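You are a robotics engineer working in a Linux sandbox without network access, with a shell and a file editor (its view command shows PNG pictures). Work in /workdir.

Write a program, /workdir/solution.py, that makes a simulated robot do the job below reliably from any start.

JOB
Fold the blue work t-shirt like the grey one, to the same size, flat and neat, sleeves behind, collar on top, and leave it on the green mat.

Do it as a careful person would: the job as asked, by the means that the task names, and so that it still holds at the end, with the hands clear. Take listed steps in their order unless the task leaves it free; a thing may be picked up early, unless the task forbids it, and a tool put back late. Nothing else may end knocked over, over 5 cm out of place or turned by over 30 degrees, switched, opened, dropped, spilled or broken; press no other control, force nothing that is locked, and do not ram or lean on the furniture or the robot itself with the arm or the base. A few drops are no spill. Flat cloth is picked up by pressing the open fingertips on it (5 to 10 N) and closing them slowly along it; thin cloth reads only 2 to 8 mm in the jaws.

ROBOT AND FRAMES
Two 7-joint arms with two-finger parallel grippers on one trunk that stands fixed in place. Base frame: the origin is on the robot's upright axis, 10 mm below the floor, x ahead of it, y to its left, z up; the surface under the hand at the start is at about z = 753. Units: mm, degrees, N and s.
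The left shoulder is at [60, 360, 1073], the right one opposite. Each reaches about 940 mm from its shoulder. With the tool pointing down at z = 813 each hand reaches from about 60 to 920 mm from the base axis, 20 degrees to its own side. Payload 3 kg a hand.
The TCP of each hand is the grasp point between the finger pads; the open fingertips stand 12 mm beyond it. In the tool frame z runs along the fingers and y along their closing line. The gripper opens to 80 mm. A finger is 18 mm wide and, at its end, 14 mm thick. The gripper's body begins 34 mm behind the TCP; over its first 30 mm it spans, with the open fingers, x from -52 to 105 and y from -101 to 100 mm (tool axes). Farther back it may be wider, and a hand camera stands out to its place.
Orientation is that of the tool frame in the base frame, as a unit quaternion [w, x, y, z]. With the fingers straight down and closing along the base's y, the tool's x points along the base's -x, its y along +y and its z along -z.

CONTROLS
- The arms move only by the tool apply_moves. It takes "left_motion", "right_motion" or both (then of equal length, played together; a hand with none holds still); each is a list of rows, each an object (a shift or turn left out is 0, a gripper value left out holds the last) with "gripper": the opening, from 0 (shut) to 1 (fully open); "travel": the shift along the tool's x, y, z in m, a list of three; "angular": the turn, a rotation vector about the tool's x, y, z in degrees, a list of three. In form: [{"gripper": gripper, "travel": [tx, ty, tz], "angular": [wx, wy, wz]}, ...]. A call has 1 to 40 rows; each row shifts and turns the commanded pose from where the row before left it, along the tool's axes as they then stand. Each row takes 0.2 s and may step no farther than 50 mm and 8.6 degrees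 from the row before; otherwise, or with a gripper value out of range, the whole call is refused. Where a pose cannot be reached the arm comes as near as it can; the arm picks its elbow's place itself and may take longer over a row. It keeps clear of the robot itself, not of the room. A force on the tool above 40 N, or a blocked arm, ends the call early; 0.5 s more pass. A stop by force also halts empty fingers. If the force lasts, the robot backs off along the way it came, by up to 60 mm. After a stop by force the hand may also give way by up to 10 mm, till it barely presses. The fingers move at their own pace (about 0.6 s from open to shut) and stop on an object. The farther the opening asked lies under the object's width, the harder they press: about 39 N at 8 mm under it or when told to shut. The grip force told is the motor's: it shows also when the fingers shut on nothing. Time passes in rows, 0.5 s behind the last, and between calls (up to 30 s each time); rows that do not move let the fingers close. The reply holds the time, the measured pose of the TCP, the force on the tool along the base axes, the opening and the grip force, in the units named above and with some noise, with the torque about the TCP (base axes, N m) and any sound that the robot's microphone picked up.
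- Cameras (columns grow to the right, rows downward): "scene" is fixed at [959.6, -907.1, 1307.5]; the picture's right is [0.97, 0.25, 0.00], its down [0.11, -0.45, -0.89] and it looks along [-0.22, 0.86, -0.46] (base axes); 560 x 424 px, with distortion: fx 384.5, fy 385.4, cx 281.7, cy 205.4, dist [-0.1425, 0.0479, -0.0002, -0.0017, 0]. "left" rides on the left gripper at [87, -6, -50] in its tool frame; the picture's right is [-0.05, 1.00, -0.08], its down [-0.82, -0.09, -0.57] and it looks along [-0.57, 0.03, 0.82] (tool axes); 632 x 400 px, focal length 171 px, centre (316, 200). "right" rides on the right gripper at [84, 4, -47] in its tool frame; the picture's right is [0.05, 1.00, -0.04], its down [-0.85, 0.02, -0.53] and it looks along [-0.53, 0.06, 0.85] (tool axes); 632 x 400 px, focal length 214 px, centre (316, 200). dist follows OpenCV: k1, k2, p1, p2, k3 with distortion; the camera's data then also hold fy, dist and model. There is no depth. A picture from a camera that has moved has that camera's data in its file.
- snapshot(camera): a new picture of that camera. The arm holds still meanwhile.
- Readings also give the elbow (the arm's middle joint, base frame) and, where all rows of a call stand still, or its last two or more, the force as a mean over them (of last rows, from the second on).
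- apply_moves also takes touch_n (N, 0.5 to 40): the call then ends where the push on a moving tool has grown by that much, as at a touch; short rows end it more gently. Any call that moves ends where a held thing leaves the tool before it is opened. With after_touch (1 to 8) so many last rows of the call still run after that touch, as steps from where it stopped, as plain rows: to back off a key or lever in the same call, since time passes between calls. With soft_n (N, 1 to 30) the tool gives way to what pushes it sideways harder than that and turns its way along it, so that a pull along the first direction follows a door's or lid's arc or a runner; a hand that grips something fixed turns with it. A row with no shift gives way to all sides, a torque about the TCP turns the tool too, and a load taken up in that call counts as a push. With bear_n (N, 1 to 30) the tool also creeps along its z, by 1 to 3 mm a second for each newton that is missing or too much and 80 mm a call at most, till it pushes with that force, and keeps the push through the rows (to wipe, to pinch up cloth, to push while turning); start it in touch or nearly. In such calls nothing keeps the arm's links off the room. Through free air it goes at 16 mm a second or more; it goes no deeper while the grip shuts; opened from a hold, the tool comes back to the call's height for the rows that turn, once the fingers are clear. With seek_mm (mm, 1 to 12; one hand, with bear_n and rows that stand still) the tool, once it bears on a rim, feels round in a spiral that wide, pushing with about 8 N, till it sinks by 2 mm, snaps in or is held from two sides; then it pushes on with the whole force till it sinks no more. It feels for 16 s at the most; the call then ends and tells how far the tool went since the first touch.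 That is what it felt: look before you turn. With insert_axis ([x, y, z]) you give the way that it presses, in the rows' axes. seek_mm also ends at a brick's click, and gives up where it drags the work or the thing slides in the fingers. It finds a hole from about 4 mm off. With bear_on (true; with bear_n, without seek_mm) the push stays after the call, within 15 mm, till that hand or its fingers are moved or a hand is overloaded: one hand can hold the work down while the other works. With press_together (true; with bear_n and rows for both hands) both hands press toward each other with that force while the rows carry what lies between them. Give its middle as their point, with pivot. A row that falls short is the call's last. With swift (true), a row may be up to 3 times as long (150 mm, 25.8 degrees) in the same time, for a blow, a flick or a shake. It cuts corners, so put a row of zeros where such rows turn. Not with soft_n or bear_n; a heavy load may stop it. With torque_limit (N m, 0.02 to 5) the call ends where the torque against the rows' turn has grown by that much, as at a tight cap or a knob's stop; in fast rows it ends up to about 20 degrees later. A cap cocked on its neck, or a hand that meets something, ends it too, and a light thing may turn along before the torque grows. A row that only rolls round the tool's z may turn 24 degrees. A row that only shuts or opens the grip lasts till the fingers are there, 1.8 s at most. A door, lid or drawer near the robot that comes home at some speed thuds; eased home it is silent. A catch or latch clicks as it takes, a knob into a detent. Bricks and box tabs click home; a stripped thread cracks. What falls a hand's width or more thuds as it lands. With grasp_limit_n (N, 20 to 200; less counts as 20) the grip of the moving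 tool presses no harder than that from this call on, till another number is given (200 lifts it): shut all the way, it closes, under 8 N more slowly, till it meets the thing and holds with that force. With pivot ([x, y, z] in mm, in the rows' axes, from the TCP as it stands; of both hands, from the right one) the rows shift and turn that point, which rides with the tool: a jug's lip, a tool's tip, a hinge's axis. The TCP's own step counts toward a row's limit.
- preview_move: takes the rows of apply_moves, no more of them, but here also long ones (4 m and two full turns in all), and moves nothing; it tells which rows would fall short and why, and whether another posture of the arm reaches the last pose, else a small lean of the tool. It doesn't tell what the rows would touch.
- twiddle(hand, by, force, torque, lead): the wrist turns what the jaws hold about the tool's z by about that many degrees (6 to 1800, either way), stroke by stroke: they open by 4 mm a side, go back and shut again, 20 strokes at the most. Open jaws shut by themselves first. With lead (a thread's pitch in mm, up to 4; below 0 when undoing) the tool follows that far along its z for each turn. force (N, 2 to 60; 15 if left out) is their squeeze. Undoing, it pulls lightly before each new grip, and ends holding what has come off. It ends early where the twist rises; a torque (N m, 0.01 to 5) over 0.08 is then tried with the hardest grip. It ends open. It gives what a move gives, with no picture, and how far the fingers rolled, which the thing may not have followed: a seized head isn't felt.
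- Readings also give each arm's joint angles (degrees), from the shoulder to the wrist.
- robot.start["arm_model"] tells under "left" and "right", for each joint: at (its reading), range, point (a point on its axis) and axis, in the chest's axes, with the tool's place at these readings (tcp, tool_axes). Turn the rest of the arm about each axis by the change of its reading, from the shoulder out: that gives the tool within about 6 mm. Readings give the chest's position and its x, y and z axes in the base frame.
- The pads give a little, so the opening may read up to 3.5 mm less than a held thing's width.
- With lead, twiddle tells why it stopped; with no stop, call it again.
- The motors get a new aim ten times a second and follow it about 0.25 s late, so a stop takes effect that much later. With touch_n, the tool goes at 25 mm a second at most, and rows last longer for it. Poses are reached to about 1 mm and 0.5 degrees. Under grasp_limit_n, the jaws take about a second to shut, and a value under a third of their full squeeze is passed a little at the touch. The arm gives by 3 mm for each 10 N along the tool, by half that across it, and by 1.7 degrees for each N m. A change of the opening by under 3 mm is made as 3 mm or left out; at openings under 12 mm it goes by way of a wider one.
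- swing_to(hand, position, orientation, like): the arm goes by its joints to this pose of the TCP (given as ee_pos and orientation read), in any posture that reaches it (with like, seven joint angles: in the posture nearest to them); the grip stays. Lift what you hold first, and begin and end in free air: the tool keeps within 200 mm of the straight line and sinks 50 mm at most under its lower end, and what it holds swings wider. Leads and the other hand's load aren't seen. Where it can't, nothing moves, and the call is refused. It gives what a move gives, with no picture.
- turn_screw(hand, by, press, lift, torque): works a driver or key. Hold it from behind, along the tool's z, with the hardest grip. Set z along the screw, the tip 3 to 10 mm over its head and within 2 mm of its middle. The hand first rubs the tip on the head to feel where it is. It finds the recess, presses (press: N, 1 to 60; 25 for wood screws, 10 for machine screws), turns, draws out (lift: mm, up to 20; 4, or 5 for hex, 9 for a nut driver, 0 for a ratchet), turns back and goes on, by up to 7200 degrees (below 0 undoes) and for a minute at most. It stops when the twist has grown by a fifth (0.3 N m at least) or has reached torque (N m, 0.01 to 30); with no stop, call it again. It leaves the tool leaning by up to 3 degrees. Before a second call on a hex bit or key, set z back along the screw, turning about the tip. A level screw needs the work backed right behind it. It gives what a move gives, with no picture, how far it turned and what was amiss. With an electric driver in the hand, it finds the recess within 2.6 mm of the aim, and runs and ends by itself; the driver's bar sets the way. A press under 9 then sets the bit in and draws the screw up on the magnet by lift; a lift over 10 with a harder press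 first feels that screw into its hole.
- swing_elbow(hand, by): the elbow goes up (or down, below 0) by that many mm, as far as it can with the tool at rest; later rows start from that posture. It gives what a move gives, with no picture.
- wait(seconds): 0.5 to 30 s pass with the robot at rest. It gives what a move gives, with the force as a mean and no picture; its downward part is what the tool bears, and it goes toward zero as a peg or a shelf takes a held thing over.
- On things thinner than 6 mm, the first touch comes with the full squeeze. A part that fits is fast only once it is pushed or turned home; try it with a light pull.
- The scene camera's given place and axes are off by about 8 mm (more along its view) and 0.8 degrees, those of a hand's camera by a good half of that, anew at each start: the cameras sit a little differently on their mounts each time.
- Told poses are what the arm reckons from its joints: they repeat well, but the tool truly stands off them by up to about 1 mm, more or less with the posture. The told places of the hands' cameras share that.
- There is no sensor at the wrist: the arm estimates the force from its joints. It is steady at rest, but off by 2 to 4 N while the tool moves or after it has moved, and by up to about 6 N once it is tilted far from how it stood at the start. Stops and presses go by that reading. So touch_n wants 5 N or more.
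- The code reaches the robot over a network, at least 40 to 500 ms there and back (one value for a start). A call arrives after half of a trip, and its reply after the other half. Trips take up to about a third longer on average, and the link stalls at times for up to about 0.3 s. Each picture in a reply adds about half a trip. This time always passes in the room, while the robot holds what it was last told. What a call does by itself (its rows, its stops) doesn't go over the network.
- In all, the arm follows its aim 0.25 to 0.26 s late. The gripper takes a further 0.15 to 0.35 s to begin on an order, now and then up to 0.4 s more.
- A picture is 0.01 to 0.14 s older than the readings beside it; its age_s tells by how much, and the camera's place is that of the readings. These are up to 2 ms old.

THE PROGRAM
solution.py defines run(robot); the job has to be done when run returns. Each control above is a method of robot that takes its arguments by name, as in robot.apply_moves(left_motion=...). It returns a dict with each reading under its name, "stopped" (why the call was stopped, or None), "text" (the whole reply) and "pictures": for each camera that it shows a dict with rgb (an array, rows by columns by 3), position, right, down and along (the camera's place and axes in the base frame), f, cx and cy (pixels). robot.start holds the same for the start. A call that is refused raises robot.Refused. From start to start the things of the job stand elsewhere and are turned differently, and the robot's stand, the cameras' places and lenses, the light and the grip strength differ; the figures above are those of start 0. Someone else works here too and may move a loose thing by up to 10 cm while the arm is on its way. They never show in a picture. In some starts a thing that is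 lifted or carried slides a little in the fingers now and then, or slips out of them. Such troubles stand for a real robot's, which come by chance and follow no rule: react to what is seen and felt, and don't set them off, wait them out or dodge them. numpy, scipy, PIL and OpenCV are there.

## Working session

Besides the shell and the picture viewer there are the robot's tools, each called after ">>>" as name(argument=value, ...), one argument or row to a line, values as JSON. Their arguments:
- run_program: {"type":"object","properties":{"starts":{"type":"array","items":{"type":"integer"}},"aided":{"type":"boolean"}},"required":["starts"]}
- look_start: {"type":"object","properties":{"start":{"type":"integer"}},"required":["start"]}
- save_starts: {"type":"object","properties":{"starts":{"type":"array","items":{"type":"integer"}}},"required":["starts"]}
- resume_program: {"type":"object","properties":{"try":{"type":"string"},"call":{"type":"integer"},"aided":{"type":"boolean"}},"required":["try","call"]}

Start 0 reads:
t: 0.0
left_ee_pos: [622.2, 316.1, 1091.4]
left_orientation: [0.0, 0.0, 1.0, 0.0]
left_wrist_force: [0.0, 0.0, 0.0]
left_moment: [0.0, 0.0, 0.0]
left_width: 80.0
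left_finger_force: 0.1
left_joint angles: [4.8, 1.9, -0.4, 113.1, 0.0, 65.0, 4.4]
left_elbow: [152.9, 352.8, 1386.0]
right_ee_pos: [662.6, -149.7, 1085.2]
right_orientation: [0.001, 0.001, 1.0, 0.0]
right_wrist_force: [0.0, 0.0, 0.0]
right_moment: [0.0, 0.0, 0.0]
right_width: 80.0
right_finger_force: 0.1
right_joint angles: [15.8, 15.3, 3.9, 96.2, -1.1, 68.5, 20.1]
right_elbow: [215.0, -310.0, 1356.0]
chest position: [0.0, -0.0, 1073.0]
chest axes: [[1.0, -0.0003, 0.0], [0.0003, 1.0, 0.0], [0.0, 0.0, 1.0]]
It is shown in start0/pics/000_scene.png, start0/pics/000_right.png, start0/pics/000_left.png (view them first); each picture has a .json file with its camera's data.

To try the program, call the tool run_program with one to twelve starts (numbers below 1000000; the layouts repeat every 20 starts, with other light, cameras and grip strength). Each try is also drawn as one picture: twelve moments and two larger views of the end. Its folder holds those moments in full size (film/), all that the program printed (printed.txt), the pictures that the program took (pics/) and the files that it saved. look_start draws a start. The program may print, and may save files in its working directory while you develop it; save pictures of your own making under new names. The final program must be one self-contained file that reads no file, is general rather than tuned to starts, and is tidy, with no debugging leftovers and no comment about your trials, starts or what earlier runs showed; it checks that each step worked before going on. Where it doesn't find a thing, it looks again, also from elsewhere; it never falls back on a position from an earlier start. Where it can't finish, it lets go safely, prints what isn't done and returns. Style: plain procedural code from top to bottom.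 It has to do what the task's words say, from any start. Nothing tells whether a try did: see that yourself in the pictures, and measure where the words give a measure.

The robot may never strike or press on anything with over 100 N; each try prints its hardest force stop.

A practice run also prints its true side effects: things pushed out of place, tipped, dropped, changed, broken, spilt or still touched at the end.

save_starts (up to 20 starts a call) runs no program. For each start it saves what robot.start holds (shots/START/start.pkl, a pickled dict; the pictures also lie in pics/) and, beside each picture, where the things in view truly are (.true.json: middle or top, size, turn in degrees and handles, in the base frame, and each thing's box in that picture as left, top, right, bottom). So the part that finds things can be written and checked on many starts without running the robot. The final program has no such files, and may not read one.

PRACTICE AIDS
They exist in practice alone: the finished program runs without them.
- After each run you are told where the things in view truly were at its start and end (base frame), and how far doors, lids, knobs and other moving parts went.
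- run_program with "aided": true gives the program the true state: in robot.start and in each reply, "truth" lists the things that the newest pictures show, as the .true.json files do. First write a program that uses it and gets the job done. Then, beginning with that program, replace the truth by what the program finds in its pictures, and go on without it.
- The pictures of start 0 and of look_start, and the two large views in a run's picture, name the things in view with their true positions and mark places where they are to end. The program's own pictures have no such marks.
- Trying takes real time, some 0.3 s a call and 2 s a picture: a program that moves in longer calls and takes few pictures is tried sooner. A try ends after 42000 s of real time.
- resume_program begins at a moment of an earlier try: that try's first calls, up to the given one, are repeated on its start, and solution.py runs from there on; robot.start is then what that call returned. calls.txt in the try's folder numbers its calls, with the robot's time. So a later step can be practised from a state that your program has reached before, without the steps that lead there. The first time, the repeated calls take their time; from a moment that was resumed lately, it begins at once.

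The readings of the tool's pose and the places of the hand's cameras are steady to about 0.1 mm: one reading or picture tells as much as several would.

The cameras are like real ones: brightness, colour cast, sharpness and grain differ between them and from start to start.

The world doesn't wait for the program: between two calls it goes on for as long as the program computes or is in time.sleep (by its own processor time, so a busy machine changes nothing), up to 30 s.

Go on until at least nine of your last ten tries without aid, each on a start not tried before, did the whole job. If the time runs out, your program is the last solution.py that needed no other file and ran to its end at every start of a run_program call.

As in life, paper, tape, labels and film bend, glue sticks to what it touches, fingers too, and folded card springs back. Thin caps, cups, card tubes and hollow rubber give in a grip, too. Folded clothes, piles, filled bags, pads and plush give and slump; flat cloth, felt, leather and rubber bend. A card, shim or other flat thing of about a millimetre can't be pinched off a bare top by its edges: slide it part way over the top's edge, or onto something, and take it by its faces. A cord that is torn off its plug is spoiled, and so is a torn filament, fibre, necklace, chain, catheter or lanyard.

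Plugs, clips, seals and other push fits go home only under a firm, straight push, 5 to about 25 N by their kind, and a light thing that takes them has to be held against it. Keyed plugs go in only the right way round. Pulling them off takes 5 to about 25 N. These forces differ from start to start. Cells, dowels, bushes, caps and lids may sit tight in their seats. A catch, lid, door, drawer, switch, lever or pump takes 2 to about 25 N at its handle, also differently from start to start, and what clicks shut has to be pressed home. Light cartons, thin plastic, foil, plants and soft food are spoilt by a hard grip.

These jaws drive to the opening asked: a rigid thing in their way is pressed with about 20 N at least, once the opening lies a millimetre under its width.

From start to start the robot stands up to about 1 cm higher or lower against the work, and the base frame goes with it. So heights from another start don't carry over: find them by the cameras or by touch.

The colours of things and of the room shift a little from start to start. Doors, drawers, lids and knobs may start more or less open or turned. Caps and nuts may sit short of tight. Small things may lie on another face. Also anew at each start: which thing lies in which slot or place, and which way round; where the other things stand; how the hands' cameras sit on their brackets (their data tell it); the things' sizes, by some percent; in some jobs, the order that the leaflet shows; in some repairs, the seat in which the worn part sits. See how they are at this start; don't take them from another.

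```bash
cd /workdir; ls -laR . | head -50; cat start0/pics/*.json; nproc; free -g; python3 -c "import cv2, scipy, numpy; print(cv2.__version__, scipy.__version__, numpy.__version__)"
```

```text
.:
total 16
drwxr-xr-x  4 agent agent 4096 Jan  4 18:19 .
drwxr-xr-x 22 root  root  4096 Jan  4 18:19 ..
drwxr-xr-x  2 agent agent 4096 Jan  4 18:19 pics
drwxr-xr-x  3 agent agent 4096 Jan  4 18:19 start0

./pics:
total 8
drwxr-xr-x 2 agent agent 4096 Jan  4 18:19 .
drwxr-xr-x 4 agent agent 4096 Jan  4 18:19 ..

./start0:
total 12
drwxr-xr-x 3 agent agent 4096 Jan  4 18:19 .
drwxr-xr-x 4 agent agent 4096 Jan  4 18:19 ..
drwxr-xr-x 2 agent agent 4096 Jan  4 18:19 pics

./start0/pics:
total 880
drwxr-xr-x 2 agent agent   4096 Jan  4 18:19 .
drwxr-xr-x 3 agent agent   4096 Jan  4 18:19 ..
-rw-r--r-- 1 agent agent    196 Jan  1  1970 000_left.json
-rw-r--r-- 1 agent agent 308349 Jan  1  1970 000_left.png
-rw-r--r-- 1 agent agent    197 Jan  1  1970 000_right.json
-rw-r--r-- 1 agent agent 258435 Jan  1  1970 000_right.png
-rw-r--r-- 1 agent agent    276 Jan  1  1970 000_scene.json
-rw-r--r-- 1 agent agent 307186 Jan  1  1970 000_scene.png
{"position": [536.1, 310.7, 1140.6], "right": [0.0543, 0.9956, 0.0767], "down": [0.8174, -0.0886, 0.5692], "along": [0.5735, 0.0318, -0.8187], "f": 170.8, "cx": 316.0, "cy": 200.0, "age_s": 0.046}{"position": [577.2, -146.2, 1131.2], "right": [-0.0504, 0.9979, 0.0417], "down": [0.8453, 0.0203, 0.5338], "along": [0.5318, 0.0621, -0.8446], "f": 213.7, "cx": 316.0, "cy": 200.0, "age_s": 0.034}{"position": [959.6, -907.1, 1307.5], "right": [0.9692, 0.2464, 0.0], "down": [0.1135, -0.4463, -0.8877], "along": [-0.2187, 0.8603, -0.4605], "f": 384.5, "cx": 281.7, "cy": 205.4, "fy": 385.4, "dist": [-0.1425, 0.0479, -0.0002, -0.0017, 0], "model": "radial", "age_s":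 0.022}2
               total        used        free      shared  buff/cache   available
Mem:               3           0           3           0           0           3
Swap:              0           0           0
4.12.0 1.16.1 2.3.5
```

View /workdir/start0/pics/000_scene.png

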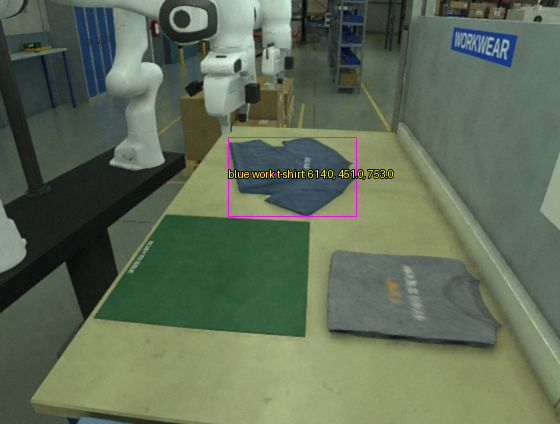

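View /workdir/start0/pics/000_right.png

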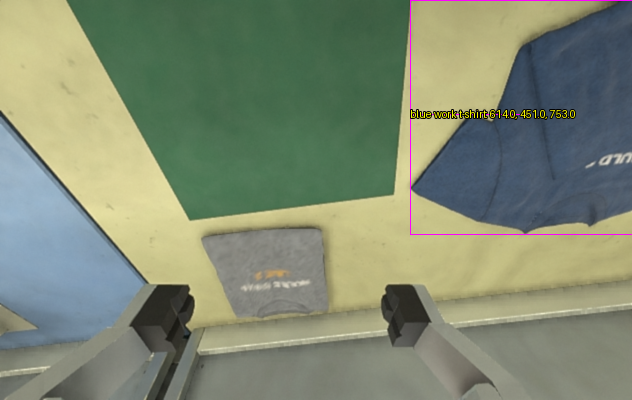

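View /workdir/start0/pics/000_left.png

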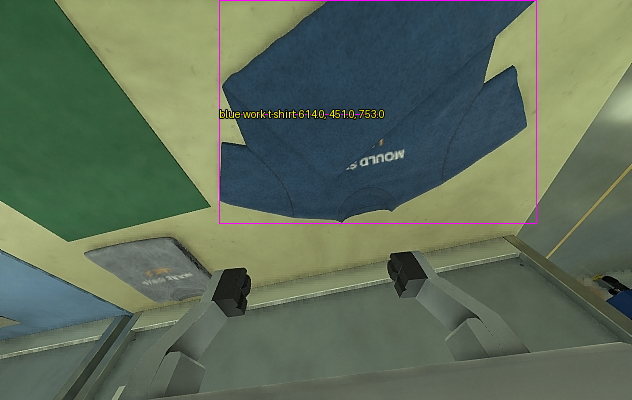

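>>> save_starts(
  starts=[0,1,2,3,4,5,6,7,8,9,10,11,12,13,14,15,16,17,18,19],
)

```text
shots/0: start.pkl, pics/000_scene.true.json, pics/000_right.true.json, pics/000_left.true.json
shots/1: start.pkl, pics/000_scene.true.json, pics/000_right.true.json, pics/000_left.true.json
shots/2: start.pkl, pics/000_scene.true.json, pics/000_right.true.json, pics/000_left.true.json
shots/3: start.pkl, pics/000_scene.true.json, pics/000_right.true.json, pics/000_left.true.json
shots/4: start.pkl, pics/000_scene.true.json, pics/000_right.true.json, pics/000_left.true.json
shots/5: start.pkl, pics/000_scene.true.json, pics/000_right.true.json, pics/000_left.true.json
shots/6: start.pkl, pics/000_scene.true.json, pics/000_right.true.json, pics/000_left.true.json
shots/7: start.pkl, pics/000_scene.true.json, pics/000_right.true.json, pics/000_left.true.json
shots/8: start.pkl, pics/000_scene.true.json, pics/000_right.true.json, pics/000_left.true.json
shots/9: start.pkl, pics/000_scene.true.json, pics/000_right.true.json, pics/000_left.true.json
shots/10: start.pkl, pics/000_scene.true.json, pics/000_right.true.json, pics/000_left.true.json
shots/11: start.pkl, pics/000_scene.true.json, pics/000_right.true.json, pics/000_left.true.json
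shots/12: start.pkl, pics/000_scene.true.json, pics/000_right.true.json, pics/000_left.true.json
shots/13: start.pkl, pics/000_scene.true.json, pics/000_right.true.json, pics/000_left.true.json
shots/14: start.pkl, pics/000_scene.true.json, pics/000_right.true.json, pics/000_left.true.json
shots/15: start.pkl, pics/000_scene.true.json, pics/000_right.true.json, pics/000_left.true.json
shots/16: start.pkl, pics/000_scene.true.json, pics/000_right.true.json, pics/000_left.true.json
shots/17: start.pkl, pics/000_scene.true.json, pics/000_right.true.json, pics/000_left.true.json
shots/18: start.pkl, pics/000_scene.true.json, pics/000_right.true.json, pics/000_left.true.json
shots/19: start.pkl, pics/000_scene.true.json, pics/000_right.true.json, pics/000_left.true.json
```

>>> look_start(
  start=1,
)

```text
t: 0.0
left_ee_pos: [472.6, 259.3, 1020.1]
left_orientation: [0.0, 0.001, 1.0, 0.0]
left_wrist_force: [0.0, 0.0, 0.0]
left_moment: [0.0, 0.0, 0.0]
left_width: 80.0
left_finger_force: 0.1
left_joint angles: [5.8, -17.6, 7.8, 145.6, 2.9, 51.9, 11.4]
left_elbow: [40.8, 351.1, 1399.0]
right_ee_pos: [597.8, -208.6, 1028.9]
right_orientation: [0.0, 0.0, 1.0, 0.0]
right_wrist_force: [0.0, 0.0, 0.0]
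right_moment: [0.0, 0.0, 0.0]
right_width: 80.0
right_finger_force: 0.0
right_joint angles: [11.2, 4.3, 4.6, 119.6, -0.4, 56.0, 16.0]
right_elbow: [163.2, -333.2, 1382.0]
chest position: [-0.0, -0.0, 1073.0]
chest axes: [[1.0, 0.0, 0.0], [0.0, 1.0, 0.0], [0.0, 0.0, 1.0]]
pictures: runs/002_start1/pics/000_scene.png, runs/002_start1/pics/000_right.png, runs/002_start1/pics/000_left.png
```

```bash
cd /workdir; ls shots/0 shots/0/pics; for i in 0 1 2 3; do cat shots/$i/pics/000_scene.true.json; echo; done; python3 -c "
import pickle
s=pickle.load(open('shots/0/start.pkl','rb'))
for k,v in s.items():
    if k!='pictures': print(k,v)
for k,v in s['pictures'].items():
    print(k,{a:(b if a!='rgb' else b.shape) for a,b in v.items()})
"
python3 -c "
import pickle,numpy as np
from PIL import Image
ims=[pickle.load(open(f'shots/{i}/start.pkl','rb'))['pictures']['scene']['rgb'] for i in range(20)]
print([i.shape for i in ims])
for k in range(2):
  a=np.vstack([np.hstack(ims[k*9+r*3:k*9+r*3+3]) for r in range(3)])
  Image.fromarray(a).save(f'pics/m{k}.png')
"
```

```text
shots/0:
pics
start.pkl

shots/0/pics:
000_left.json
000_left.png
000_left.true.json
000_right.json
000_right.png
000_right.true.json
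000_scene.json
000_scene.png
000_scene.true.json
{"time_s": 0.0, "things": [{"name": "green mat", "top": [629.0, -207.0, 753.0], "size": [440.0, 430.0], "yaw": -80.0}, {"name": "blue work t-shirt", "centre": [614.0, 451.0, 753.0], "corners": [[651.0, 827.0, 752.0], [315.0, 633.0, 760.0], [783.0, 77.0, 752.0], [866.0, 264.0, 751.0]], "top_z": 767.0, "own_corners": [[423.0, 731.0, 752.0], [751.0, 367.0, 758.0], [799.0, 99.0, 751.0], [674.0, 812.0, 751.0]], "lies_open": 0.75, "neck": [866.0, 478.0, 752.0], "box": [228, 137, 356, 216]}]}
{"time_s": 0.0, "things": [{"name": "green mat", "top": [501.0, -274.0, 750.0], "size": [440.0, 430.0], "yaw": -96.0}, {"name": "blue work t-shirt", "centre": [604.0, 376.0, 751.0], "corners": [[742.0, 727.0, 749.0], [365.0, 633.0, 757.0], [664.0, -30.0, 749.0], [795.0, 127.0, 748.0]], "top_z": 765.0, "own_corners": [[496.0, 698.0, 749.0], [713.0, 258.0, 755.0], [686.0, -14.0, 748.0], [760.0, 706.0, 748.0]], "lies_open": 0.75, "neck": [853.0, 333.0, 749.0], "box": [315, 56, 445, 204]}]}
{"time_s": 0.0, "things": [{"name": "green mat", "top": [519.0, -269.0, 739.0], "size": [440.0, 430.0], "yaw": -87.0}, {"name": "blue work t-shirt", "centre": [609.0, 381.0, 739.0], "corners": [[726.0, 739.0, 738.0], [356.0, 623.0, 746.0], [693.0, -18.0, 740.0], [814.0, 143.0, 737.0]], "top_z": 753.0, "own_corners": [[483.0, 696.0, 738.0], [725.0, 269.0, 744.0], [713.0, -2.0, 737.0], [745.0, 720.0, 737.0]], "lies_open": 0.74, "neck": [861.0, 353.0, 737.0], "box": [102, 118, 270, 192]}]}
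{"time_s": 0.0, "things": [{"name": "green mat", "top": [622.0, -221.0, 750.0], "size": [440.0, 430.0], "yaw": -77.0}, {"name": "blue work t-shirt", "centre": [518.0, 462.0, 750.0], "corners": [[540.0, 838.0, 749.0], [211.0, 631.0, 757.0], [701.0, 94.0, 749.0], [777.0, 284.0, 748.0]], "top_z": 764.0, "own_corners": [[316.0, 734.0, 749.0], [658.0, 383.0, 755.0], [717.0, 117.0, 748.0], [564.0, 824.0, 748.0]], "lies_open": 0.75, "neck": [768.0, 498.0, 748.0], "box": [225, 163, 347, 220]}]}
stopped None
text t: 0.0
left_ee_pos: [622.2, 316.1, 1091.4]
left_orientation: [0.0, 0.0, 1.0, 0.0]
left_wrist_force: [0.0, 0.0, 0.0]
left_moment: [0.0, 0.0, 0.0]
left_width: 80.0
left_finger_force: 0.1
left_joint angles: [4.8, 1.9, -0.4, 113.1, 0.0, 65.0, 4.4]
left_elbow: [152.9, 352.8, 1386.0]
right_ee_pos: [662.6, -149.7, 1085.2]
right_orientation: [0.001, 0.001, 1.0, 0.0]
right_wrist_force: [0.0, 0.0, 0.0]
right_moment: [0.0, 0.0, 0.0]
right_width: 80.0
right_finger_force: 0.1
right_joint angles: [15.8, 15.3, 3.9, 96.2, -1.1, 68.5, 20.1]
right_elbow: [215.0, -310.0, 1356.0]
chest position: [0.0, -0.0, 1073.0]
chest axes: [[1.0, -0.0003, 0.0], [0.0003, 1.0, 0.0], [0.0, 0.0, 1.0]]
t 0.0
left_ee_pos [622.2, 316.1, 1091.4]
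left_orientation [0.0, 0.0, 1.0, 0.0]
left_wrist_force [0.0, 0.0, 0.0]
left_moment [0.0, 0.0, 0.0]
left_width 80.0
left_finger_force 0.1
left_joint angles [4.8, 1.9, -0.4, 113.1, 0.0, 65.0, 4.4]
left_elbow [152.9, 352.8, 1386.0]
right_ee_pos [662.6, -149.7, 1085.2]
right_orientation [0.001, 0.001, 1.0, 0.0]
right_wrist_force [0.0, 0.0, 0.0]
right_moment [0.0, 0.0, 0.0]
right_width 80.0
right_finger_force 0.1
right_joint angles [15.8, 15.3, 3.9, 96.2, -1.1, 68.5, 20.1]
right_elbow [215.0, -310.0, 1356.0]
chest position [0.0, -0.0, 1073.0]
chest axes [[1.0, -0.0003, 0.0], [0.0003, 1.0, 0.0], [0.0, 0.0, 1.0]]
arm_model {'left': {'at': [4.82, 1.91, -0.36, 113.08, 0.0, 65.03, 4.43], 'range': [[-164.0, 164.0], [-99.0, 99.0], [-164.0, 164.0], [6.0, 174.0], [-164.0, 164.0], [-33.0, 179.0], [-209.0, 119.0]], 'point': [[60.0, 360.0, 0.0], [60.0, 360.0, 0.0], [70.5, 359.1, 315.8], [152.7, 352.7, 313.1], [534.5, 322.9, 225.6], [534.5, 322.9, 225.6], [622.1, 316.1, 118.5]], 'axis': [[0.0, 0.0, -1.0], [0.0841, 0.9965, 0.0], [-0.0333, 0.0028, -0.9994], [0.0778, 0.997, 0.0002], [-0.9036, 0.0704, 0.4226], [0.0778, 0.997, 0.0002], [0.0005, -0.0003, 1.0]], 'slides': [False, False, False, False, False, False, False], 'tcp': [622.1, 316.1, 18.5], 'tool_axes': [[-1.0, 0.0005, 0.0005], [0.0005, 1.0, 0.0003], [-0.0005, 0.0003, -1.0]]}, 'right': {'at': [15.82, 15.3, 3.89, 96.23, -1.13, 68.45, 20.09], 'range': [[-164.0, 164.0], [-99.0, 99.0], [-164.0, 164.0], [6.0, 174.0], [-164.0, 164.0], [-33.0, 179.0], [-209.0, 119.0]], 'point': [[60.0, -360.0, 0.0], [60.0, -360.0, 0.0], [140.3, -337.3, 304.8], [215.1, -310.2, 283.1], [579.9, -179.4, 219.1], [579.9, -179.4, 219.1], [662.7, -149.4, 112.1]], 'axis': [[0.0, 0.0, 1.0], [-0.2725, 0.9621, 0.0], [0.254, 0.0719, 0.9645], [-0.3348, 0.9421, 0.0179], [0.8745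, 0.3177, -0.3665], [-0.3417, 0.9398, -0.0005], [0.001, -0.0002, -1.0]], 'slides': [False, False, False, False, False, False, False], 'tcp': [662.8, -149.4, 12.1], 'tool_axes': [[-1.0, 0.0019, -0.001], [0.0019, 1.0, -0.0002], [0.001, -0.0002, -1.0]]}}
scene {'position': array([ 959.6, -907.1, 1307.5]), 'right': array([0.9692, 0.2464, 0.    ]), 'down': array([ 0.1135, -0.4463, -0.8877]), 'along': array([-0.2187,  0.8603, -0.4605]), 'f': 384.5, 'cx': 281.7, 'cy': 205.4, 'fy': 385.4, 'dist': array([-0.1425,  0.0479, -0.0002, -0.0017,  0.    ]), 'model': 'radial', 'age_s': 0.022, 'rgb': (424, 560, 3)}
right {'position': array([ 577.2, -146.2, 1131.2]), 'right': array([-0.0504,  0.9979,  0.0417]), 'down': array([0.8453, 0.0203, 0.5338]), 'along': array([ 0.5318,  0.0621, -0.8446]), 'f': 213.7, 'cx': 316.0, 'cy': 200.0, 'age_s': 0.034, 'rgb': (400, 632, 3)}
left {'position': array([ 536.1,  310.7, 1140.6]), 'right': array([0.0543, 0.9956, 0.0767]), 'down': array([ 0.8174, -0.0886,  0.5692]), 'along': array([ 0.5735,  0.0318, -0.8187]), 'f': 170.8, 'cx': 316.0, 'cy': 200.0, 'age_s': 0.046, 'rgb': (400, 632, 3)}
[(424, 560, 3), (424, 560, 3), (424, 560, 3), (424, 560, 3), (424, 560, 3), (424, 560, 3), (424, 560, 3), (424, 560, 3), (424, 560, 3), (424, 560, 3), (424, 560, 3), (424, 560, 3), (424, 560, 3), (424, 560, 3), (424, 560, 3), (424, 560, 3), (424, 560, 3), (424, 560, 3), (424, 560, 3), (424, 560, 3)]
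```

View /workdir/pics/m0.png

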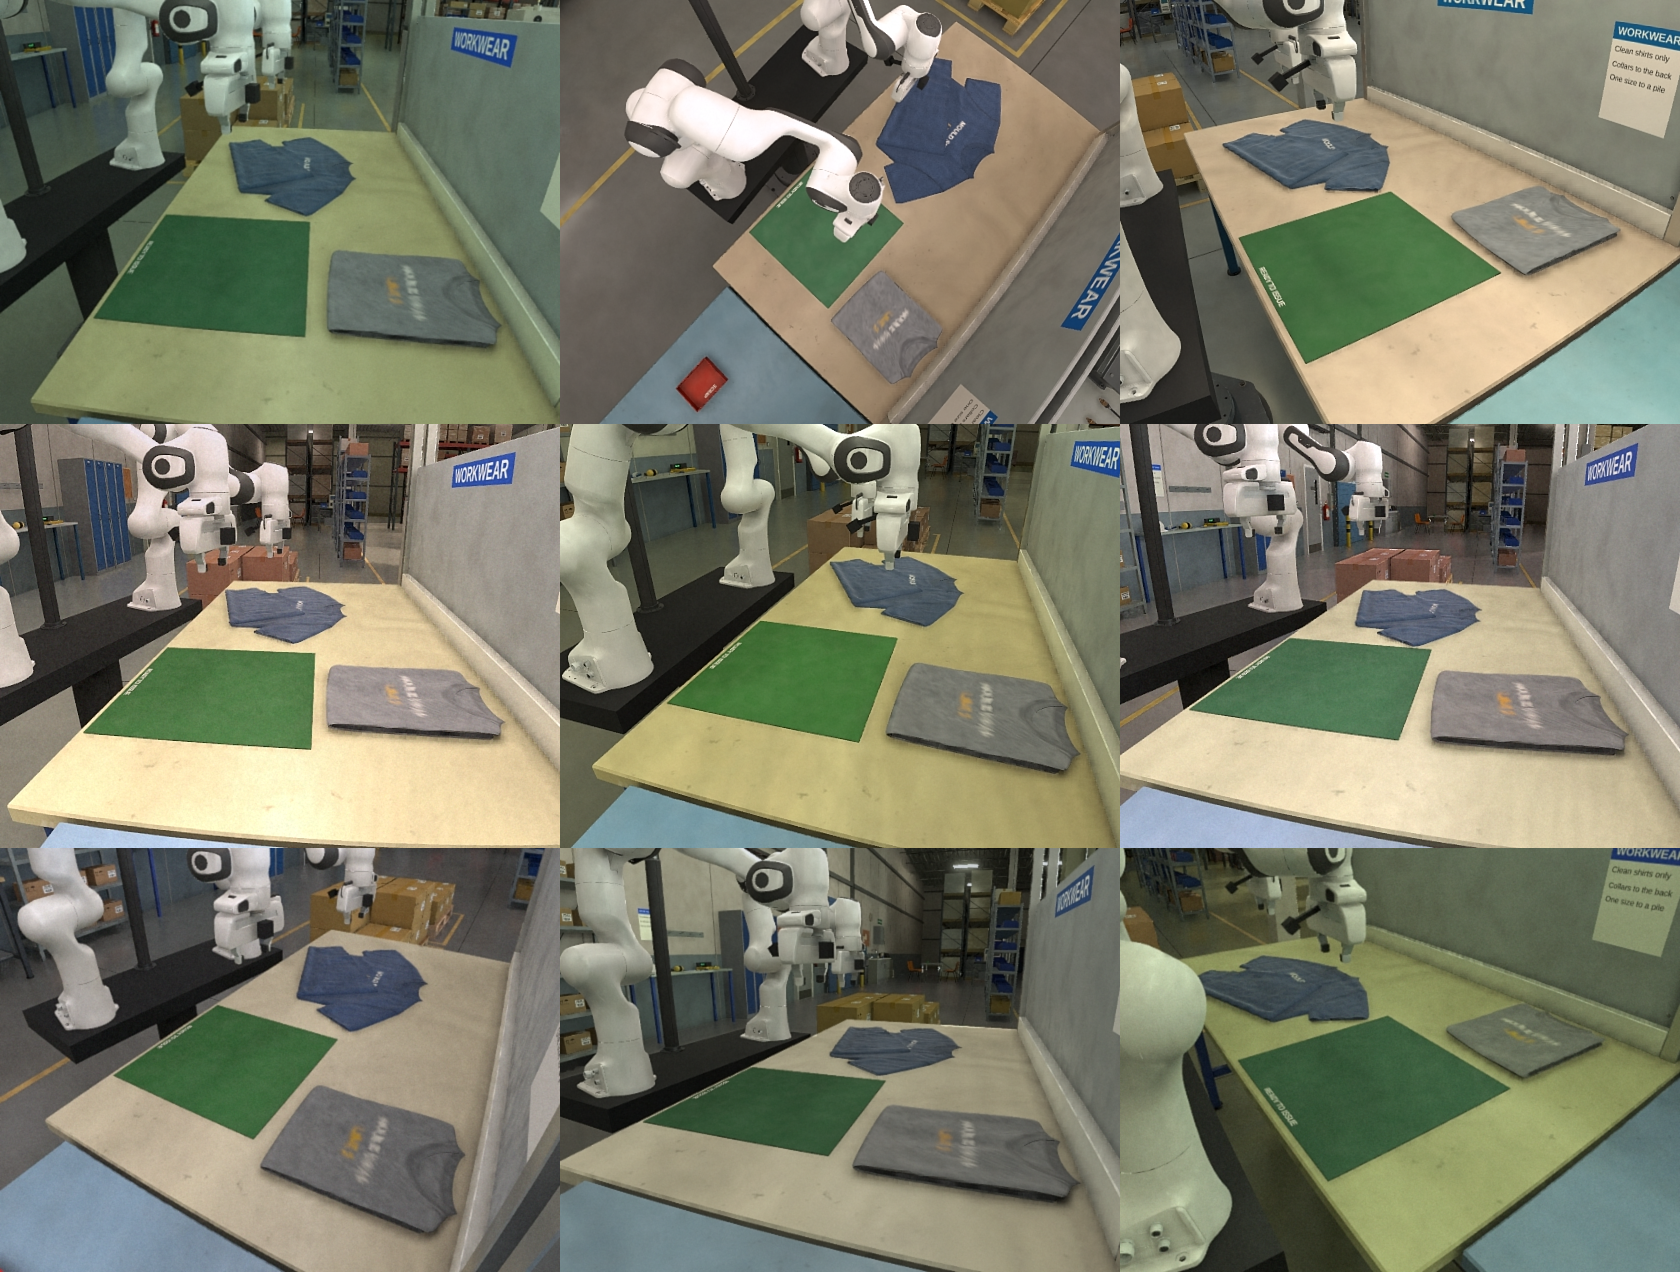

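View /workdir/pics/m1.png

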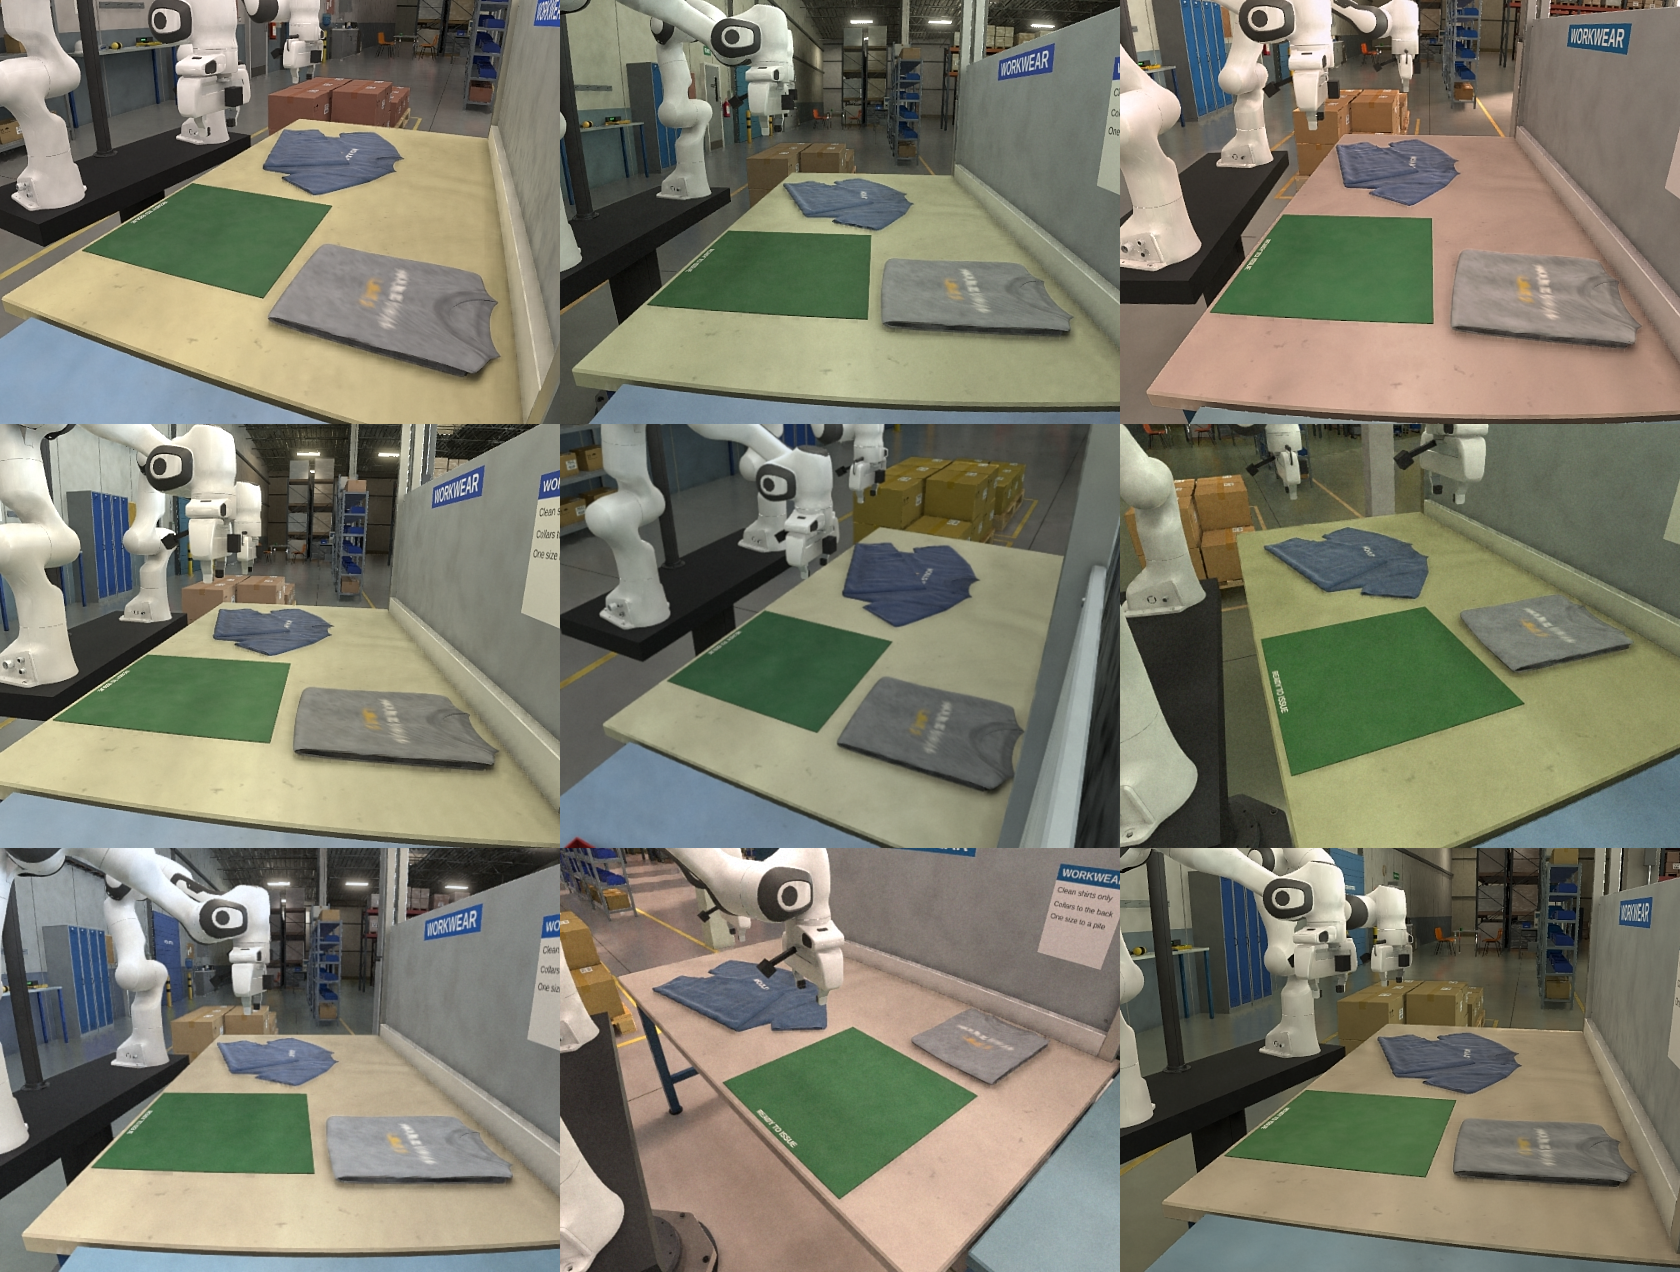

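```bash
cd /workdir; mkdir -p dev; cat > dev/util.py <<'E'
import numpy as np, cv2, pickle, json
from PIL import Image
def project(cam,P):
    d=P-np.asarray(cam['position'])
    z=d@np.asarray(cam['along']); zz=np.maximum(z,1e-3)
    x=d@np.asarray(cam['right'])/zz; y=d@np.asarray(cam['down'])/zz
    ok=z>10
    if cam.get('dist') is not None:
        k1,k2,p1,p2,k3=cam['dist']; r=x*x+y*y
        ok&=r<1.6
        s=1+k1*r+k2*r*r+k3*r**3
        x,y=x*s+2*p1*x*y+p2*(r+2*x*x), y*s+p1*(r+2*y*y)+2*p2*x*y
    return cam['cx']+cam['f']*x, cam['cy']+cam.get('fy',cam['f'])*y, ok
X0,X1,Y0,Y1=100,1400,-700,1100
def top(cam,z,s=2.0,box=None):
    x0,x1,y0,y1=box or (X0,X1,Y0,Y1)
    xs=np.arange(x1,x0,-s); ys=np.arange(y1,y0,-s)
    X,Y=np.meshgrid(xs,ys,indexing='ij')
    u,v,ok=project(cam,np.stack([X,Y,np.full_like(X,z)],-1))
    u[~ok]=-10
    return cv2.remap(cam['rgb'],u.astype('f4'),v.astype('f4'),cv2.INTER_LINEAR)
def grid(im,s=2.0,box=None):
    x0,x1,y0,y1=box or (X0,X1,Y0,Y1)
    im=im.copy()
    for x in range(int(np.ceil(x0/100))*100,int(x1),100):
        for y in range(int(np.ceil(y0/100))*100,int(y1),100):
            cv2.drawMarker(im,(int((y1-y)/s),int((x1-x)/s)),(255,0,0),cv2.MARKER_CROSS,5)
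        cv2.putText(im,str(x),(0,int((x1-x)/s)+4),0,0.4,(255,255,0))
    for y in range(int(np.ceil(y0/100))*100,int(y1),100):
        cv2.putText(im,str(y),(int((y1-y)/s)-12,12),0,0.4,(255,255,0))
    return im
def load(p):
    c=json.load(open(p[:-4]+'.json')); c['rgb']=np.array(Image.open(p).convert('RGB')); return c
E
python3 -c "
import sys; sys.path.insert(0,'dev')
from util import *
for i in range(20):
    t=json.load(open(f'shots/{i}/pics/000_scene.true.json'))['things']
    s=pickle.load(open(f'shots/{i}/start.pkl','rb'))
    print(i,t[0]['top'],t[0]['size'],t[0]['yaw'],t[1]['centre'],t[1]['neck'],t[1]['own_corners'],t[1]['lies_open'],len(t),[round(s['pictures'][k]['f']) for k in ('left','right','scene')],[ 'dist' in s['pictures'][k] for k in ('left','right','scene')],s['pictures']['left']['rgb'].shape)
s=pickle.load(open('shots/1/start.pkl','rb'))
ims=[grid(top(s['pictures'][k],750)) for k in ('scene','left','right')]
s=pickle.load(open('shots/0/start.pkl','rb'))
ims.append(grid(top(s['pictures']['left'],753)))
Image.fromarray(np.vstack([np.hstack(ims[:2]),np.hstack(ims[2:])])).save('pics/t.png')
"
```

```text
0 [629.0, -207.0, 753.0] [440.0, 430.0] -80.0 [614.0, 451.0, 753.0] [866.0, 478.0, 752.0] [[423.0, 731.0, 752.0], [751.0, 367.0, 758.0], [799.0, 99.0, 751.0], [674.0, 812.0, 751.0]] 0.75 2 [171, 214, 384] [False, False, True] (400, 632, 3)
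1 [501.0, -274.0, 750.0] [440.0, 430.0] -96.0 [604.0, 376.0, 751.0] [853.0, 333.0, 749.0] [[496.0, 698.0, 749.0], [713.0, 258.0, 755.0], [686.0, -14.0, 748.0], [760.0, 706.0, 748.0]] 0.75 2 [180, 178, 308] [False, False, True] (400, 632, 3)
2 [519.0, -269.0, 739.0] [440.0, 430.0] -87.0 [609.0, 381.0, 739.0] [861.0, 353.0, 737.0] [[483.0, 696.0, 738.0], [725.0, 269.0, 744.0], [713.0, -2.0, 737.0], [745.0, 720.0, 737.0]] 0.74 2 [172, 187, 417] [False, False, True] (400, 632, 3)
3 [622.0, -221.0, 750.0] [440.0, 430.0] -77.0 [518.0, 462.0, 750.0] [768.0, 498.0, 748.0] [[316.0, 734.0, 749.0], [658.0, 383.0, 755.0], [717.0, 117.0, 748.0], [564.0, 824.0, 748.0]] 0.75 2 [179, 198, 384] [False, False, True] (400, 632, 3)
4 [475.0, -225.0, 752.0] [440.0, 430.0] -90.0 [582.0, 461.0, 752.0] [833.0, 493.0, 750.0] [[385.0, 737.0, 751.0], [721.0, 380.0, 757.0], [775.0, 113.0, 750.0], [634.0, 823.0, 750.0]] 0.75 3 [191, 206, 390] [False, False, True] (400, 632, 3)
5 [595.0, -70.0, 741.0] [440.0, 430.0] -75.0 [506.0, 561.0, 742.0] [756.0, 600.0, 740.0] [[301.0, 831.0, 740.0], [647.0, 484.0, 746.0], [709.0, 218.0, 739.0], [548.0, 924.0, 739.0]] 0.75 2 [207, 203, 381] [False, False, True] (400, 632, 3)
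6 [561.0, -234.0, 738.0] [440.0, 430.0] -81.0 [549.0, 433.0, 739.0] [798.0, 479.0, 737.0] [[337.0, 699.0, 738.0], [692.0, 360.0, 743.0], [760.0, 96.0, 737.0], [582.0, 798.0, 737.0]] 0.75 2 [204, 182, 390] [False, False, True] (400, 632, 3)
7 [512.0, -275.0, 751.0] [440.0, 430.0] -84.0 [564.0, 397.0, 751.0] [817.0, 381.0, 750.0] [[423.0, 706.0, 750.0], [685.0, 291.0, 756.0], [687.0, 19.0, 749.0], [684.0, 743.0, 749.0]] 0.75 2 [171, 184, 388] [False, False, True] (400, 632, 3)
8 [475.0, -190.0, 740.0] [440.0, 430.0] -89.0 [503.0, 440.0, 740.0] [756.0, 433.0, 738.0] [[350.0, 742.0, 739.0], [628.0, 339.0, 745.0], [641.0, 66.0, 738.0], [609.0, 789.0, 738.0]] 0.75 2 [186, 210, 399] [False, False, True] (400, 632, 3)
9 [569.0, -286.0, 749.0] [440.0, 430.0] -83.0 [550.0, 388.0, 749.0] [803.0, 391.0, 748.0] [[386.0, 685.0, 748.0], [679.0, 292.0, 754.0], [701.0, 20.0, 747.0], [644.0, 741.0, 747.0]] 0.75 2 [192, 174, 433] [False, False, True] (400, 632, 3)
10 [618.0, -238.0, 735.0] [440.0, 430.0] -87.0 [674.0, 413.0, 735.0] [927.0, 435.0, 733.0] [[489.0, 697.0, 734.0], [810.0, 326.0, 740.0], [852.0, 57.0, 733.0], [742.0, 773.0, 733.0]] 0.75 2 [208, 207, 377] [False, False, True] (400, 632, 3)
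11 [485.0, -396.0, 737.0] [440.0, 430.0] -96.0 [606.0, 297.0, 738.0] [855.0, 251.0, 736.0] [[502.0, 620.0, 736.0], [714.0, 177.0, 742.0], [684.0, -94.0, 735.0], [766.0, 626.0, 735.0]] 0.75 2 [215, 192, 398] [False, False, True] (400, 632, 3)
12 [461.0, -388.0, 748.0] [440.0, 430.0] -91.0 [549.0, 292.0, 748.0] [799.0, 253.0, 747.0] [[437.0, 612.0, 747.0], [660.0, 175.0, 753.0], [636.0, -96.0, 746.0], [700.0, 625.0, 746.0]] 0.75 2 [206, 177, 387] [False, False, True] (400, 632, 3)
13 [574.0, -372.0, 737.0] [440.0, 430.0] -90.0 [634.0, 320.0, 738.0] [888.0, 321.0, 736.0] [[473.0, 618.0, 736.0], [762.0, 222.0, 742.0], [782.0, -50.0, 735.0], [731.0, 672.0, 735.0]] 0.75 2 [201, 203, 518] [False, False, True] (400, 632, 3)
14 [481.0, -194.0, 747.0] [440.0, 430.0] -89.0 [592.0, 483.0, 747.0] [845.0, 460.0, 745.0] [[459.0, 795.0, 746.0], [711.0, 374.0, 752.0], [706.0, 101.0, 745.0], [721.0, 825.0, 745.0]] 0.75 3 [185, 197, 418] [False, False, True] (400, 632, 3)
15 [519.0, -140.0, 736.0] [440.0, 430.0] -82.0 [497.0, 552.0, 736.0] [750.0, 572.0, 734.0] [[313.0, 836.0, 735.0], [632.0, 464.0, 741.0], [674.0, 195.0, 734.0], [566.0, 911.0, 734.0]] 0.75 2 [204, 211, 374] [False, False, True] (400, 632, 3)
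16 [634.0, -279.0, 739.0] [440.0, 430.0] -81.0 [604.0, 394.0, 739.0] [857.0, 392.0, 737.0] [[445.0, 693.0, 738.0], [731.0, 295.0, 744.0], [749.0, 23.0, 737.0], [704.0, 745.0, 737.0]] 0.75 2 [203, 197, 378] [False, False, True] (400, 632, 3)
17 [587.0, -120.0, 734.0] [440.0, 430.0] -76.0 [524.0, 547.0, 735.0] [768.0, 615.0, 733.0] [[289.0, 791.0, 733.0], [673.0, 487.0, 739.0], [765.0, 230.0, 732.0], [523.0, 912.0, 732.0]] 0.75 2 [175, 188, 534] [False, False, True] (400, 632, 3)
18 [552.0, -252.0, 736.0] [440.0, 430.0] -91.0 [645.0, 396.0, 736.0] [898.0, 382.0, 734.0] [[501.0, 703.0, 735.0], [768.0, 291.0, 741.0], [772.0, 19.0, 735.0], [762.0, 742.0, 734.0]] 0.75 2 [194, 199, 446] [False, False, True] (400, 632, 3)
19 [429.0, -473.0, 734.0] [440.0, 430.0] -101.0 [623.0, 182.0, 735.0] [866.0, 110.0, 733.0] [[554.0, 514.0, 733.0], [718.0, 52.0, 739.0], [659.0, -215.0, 732.0], [817.0, 492.0, 732.0]] 0.75 2 [182, 195, 432] [False, False, True] (400, 632, 3)
```

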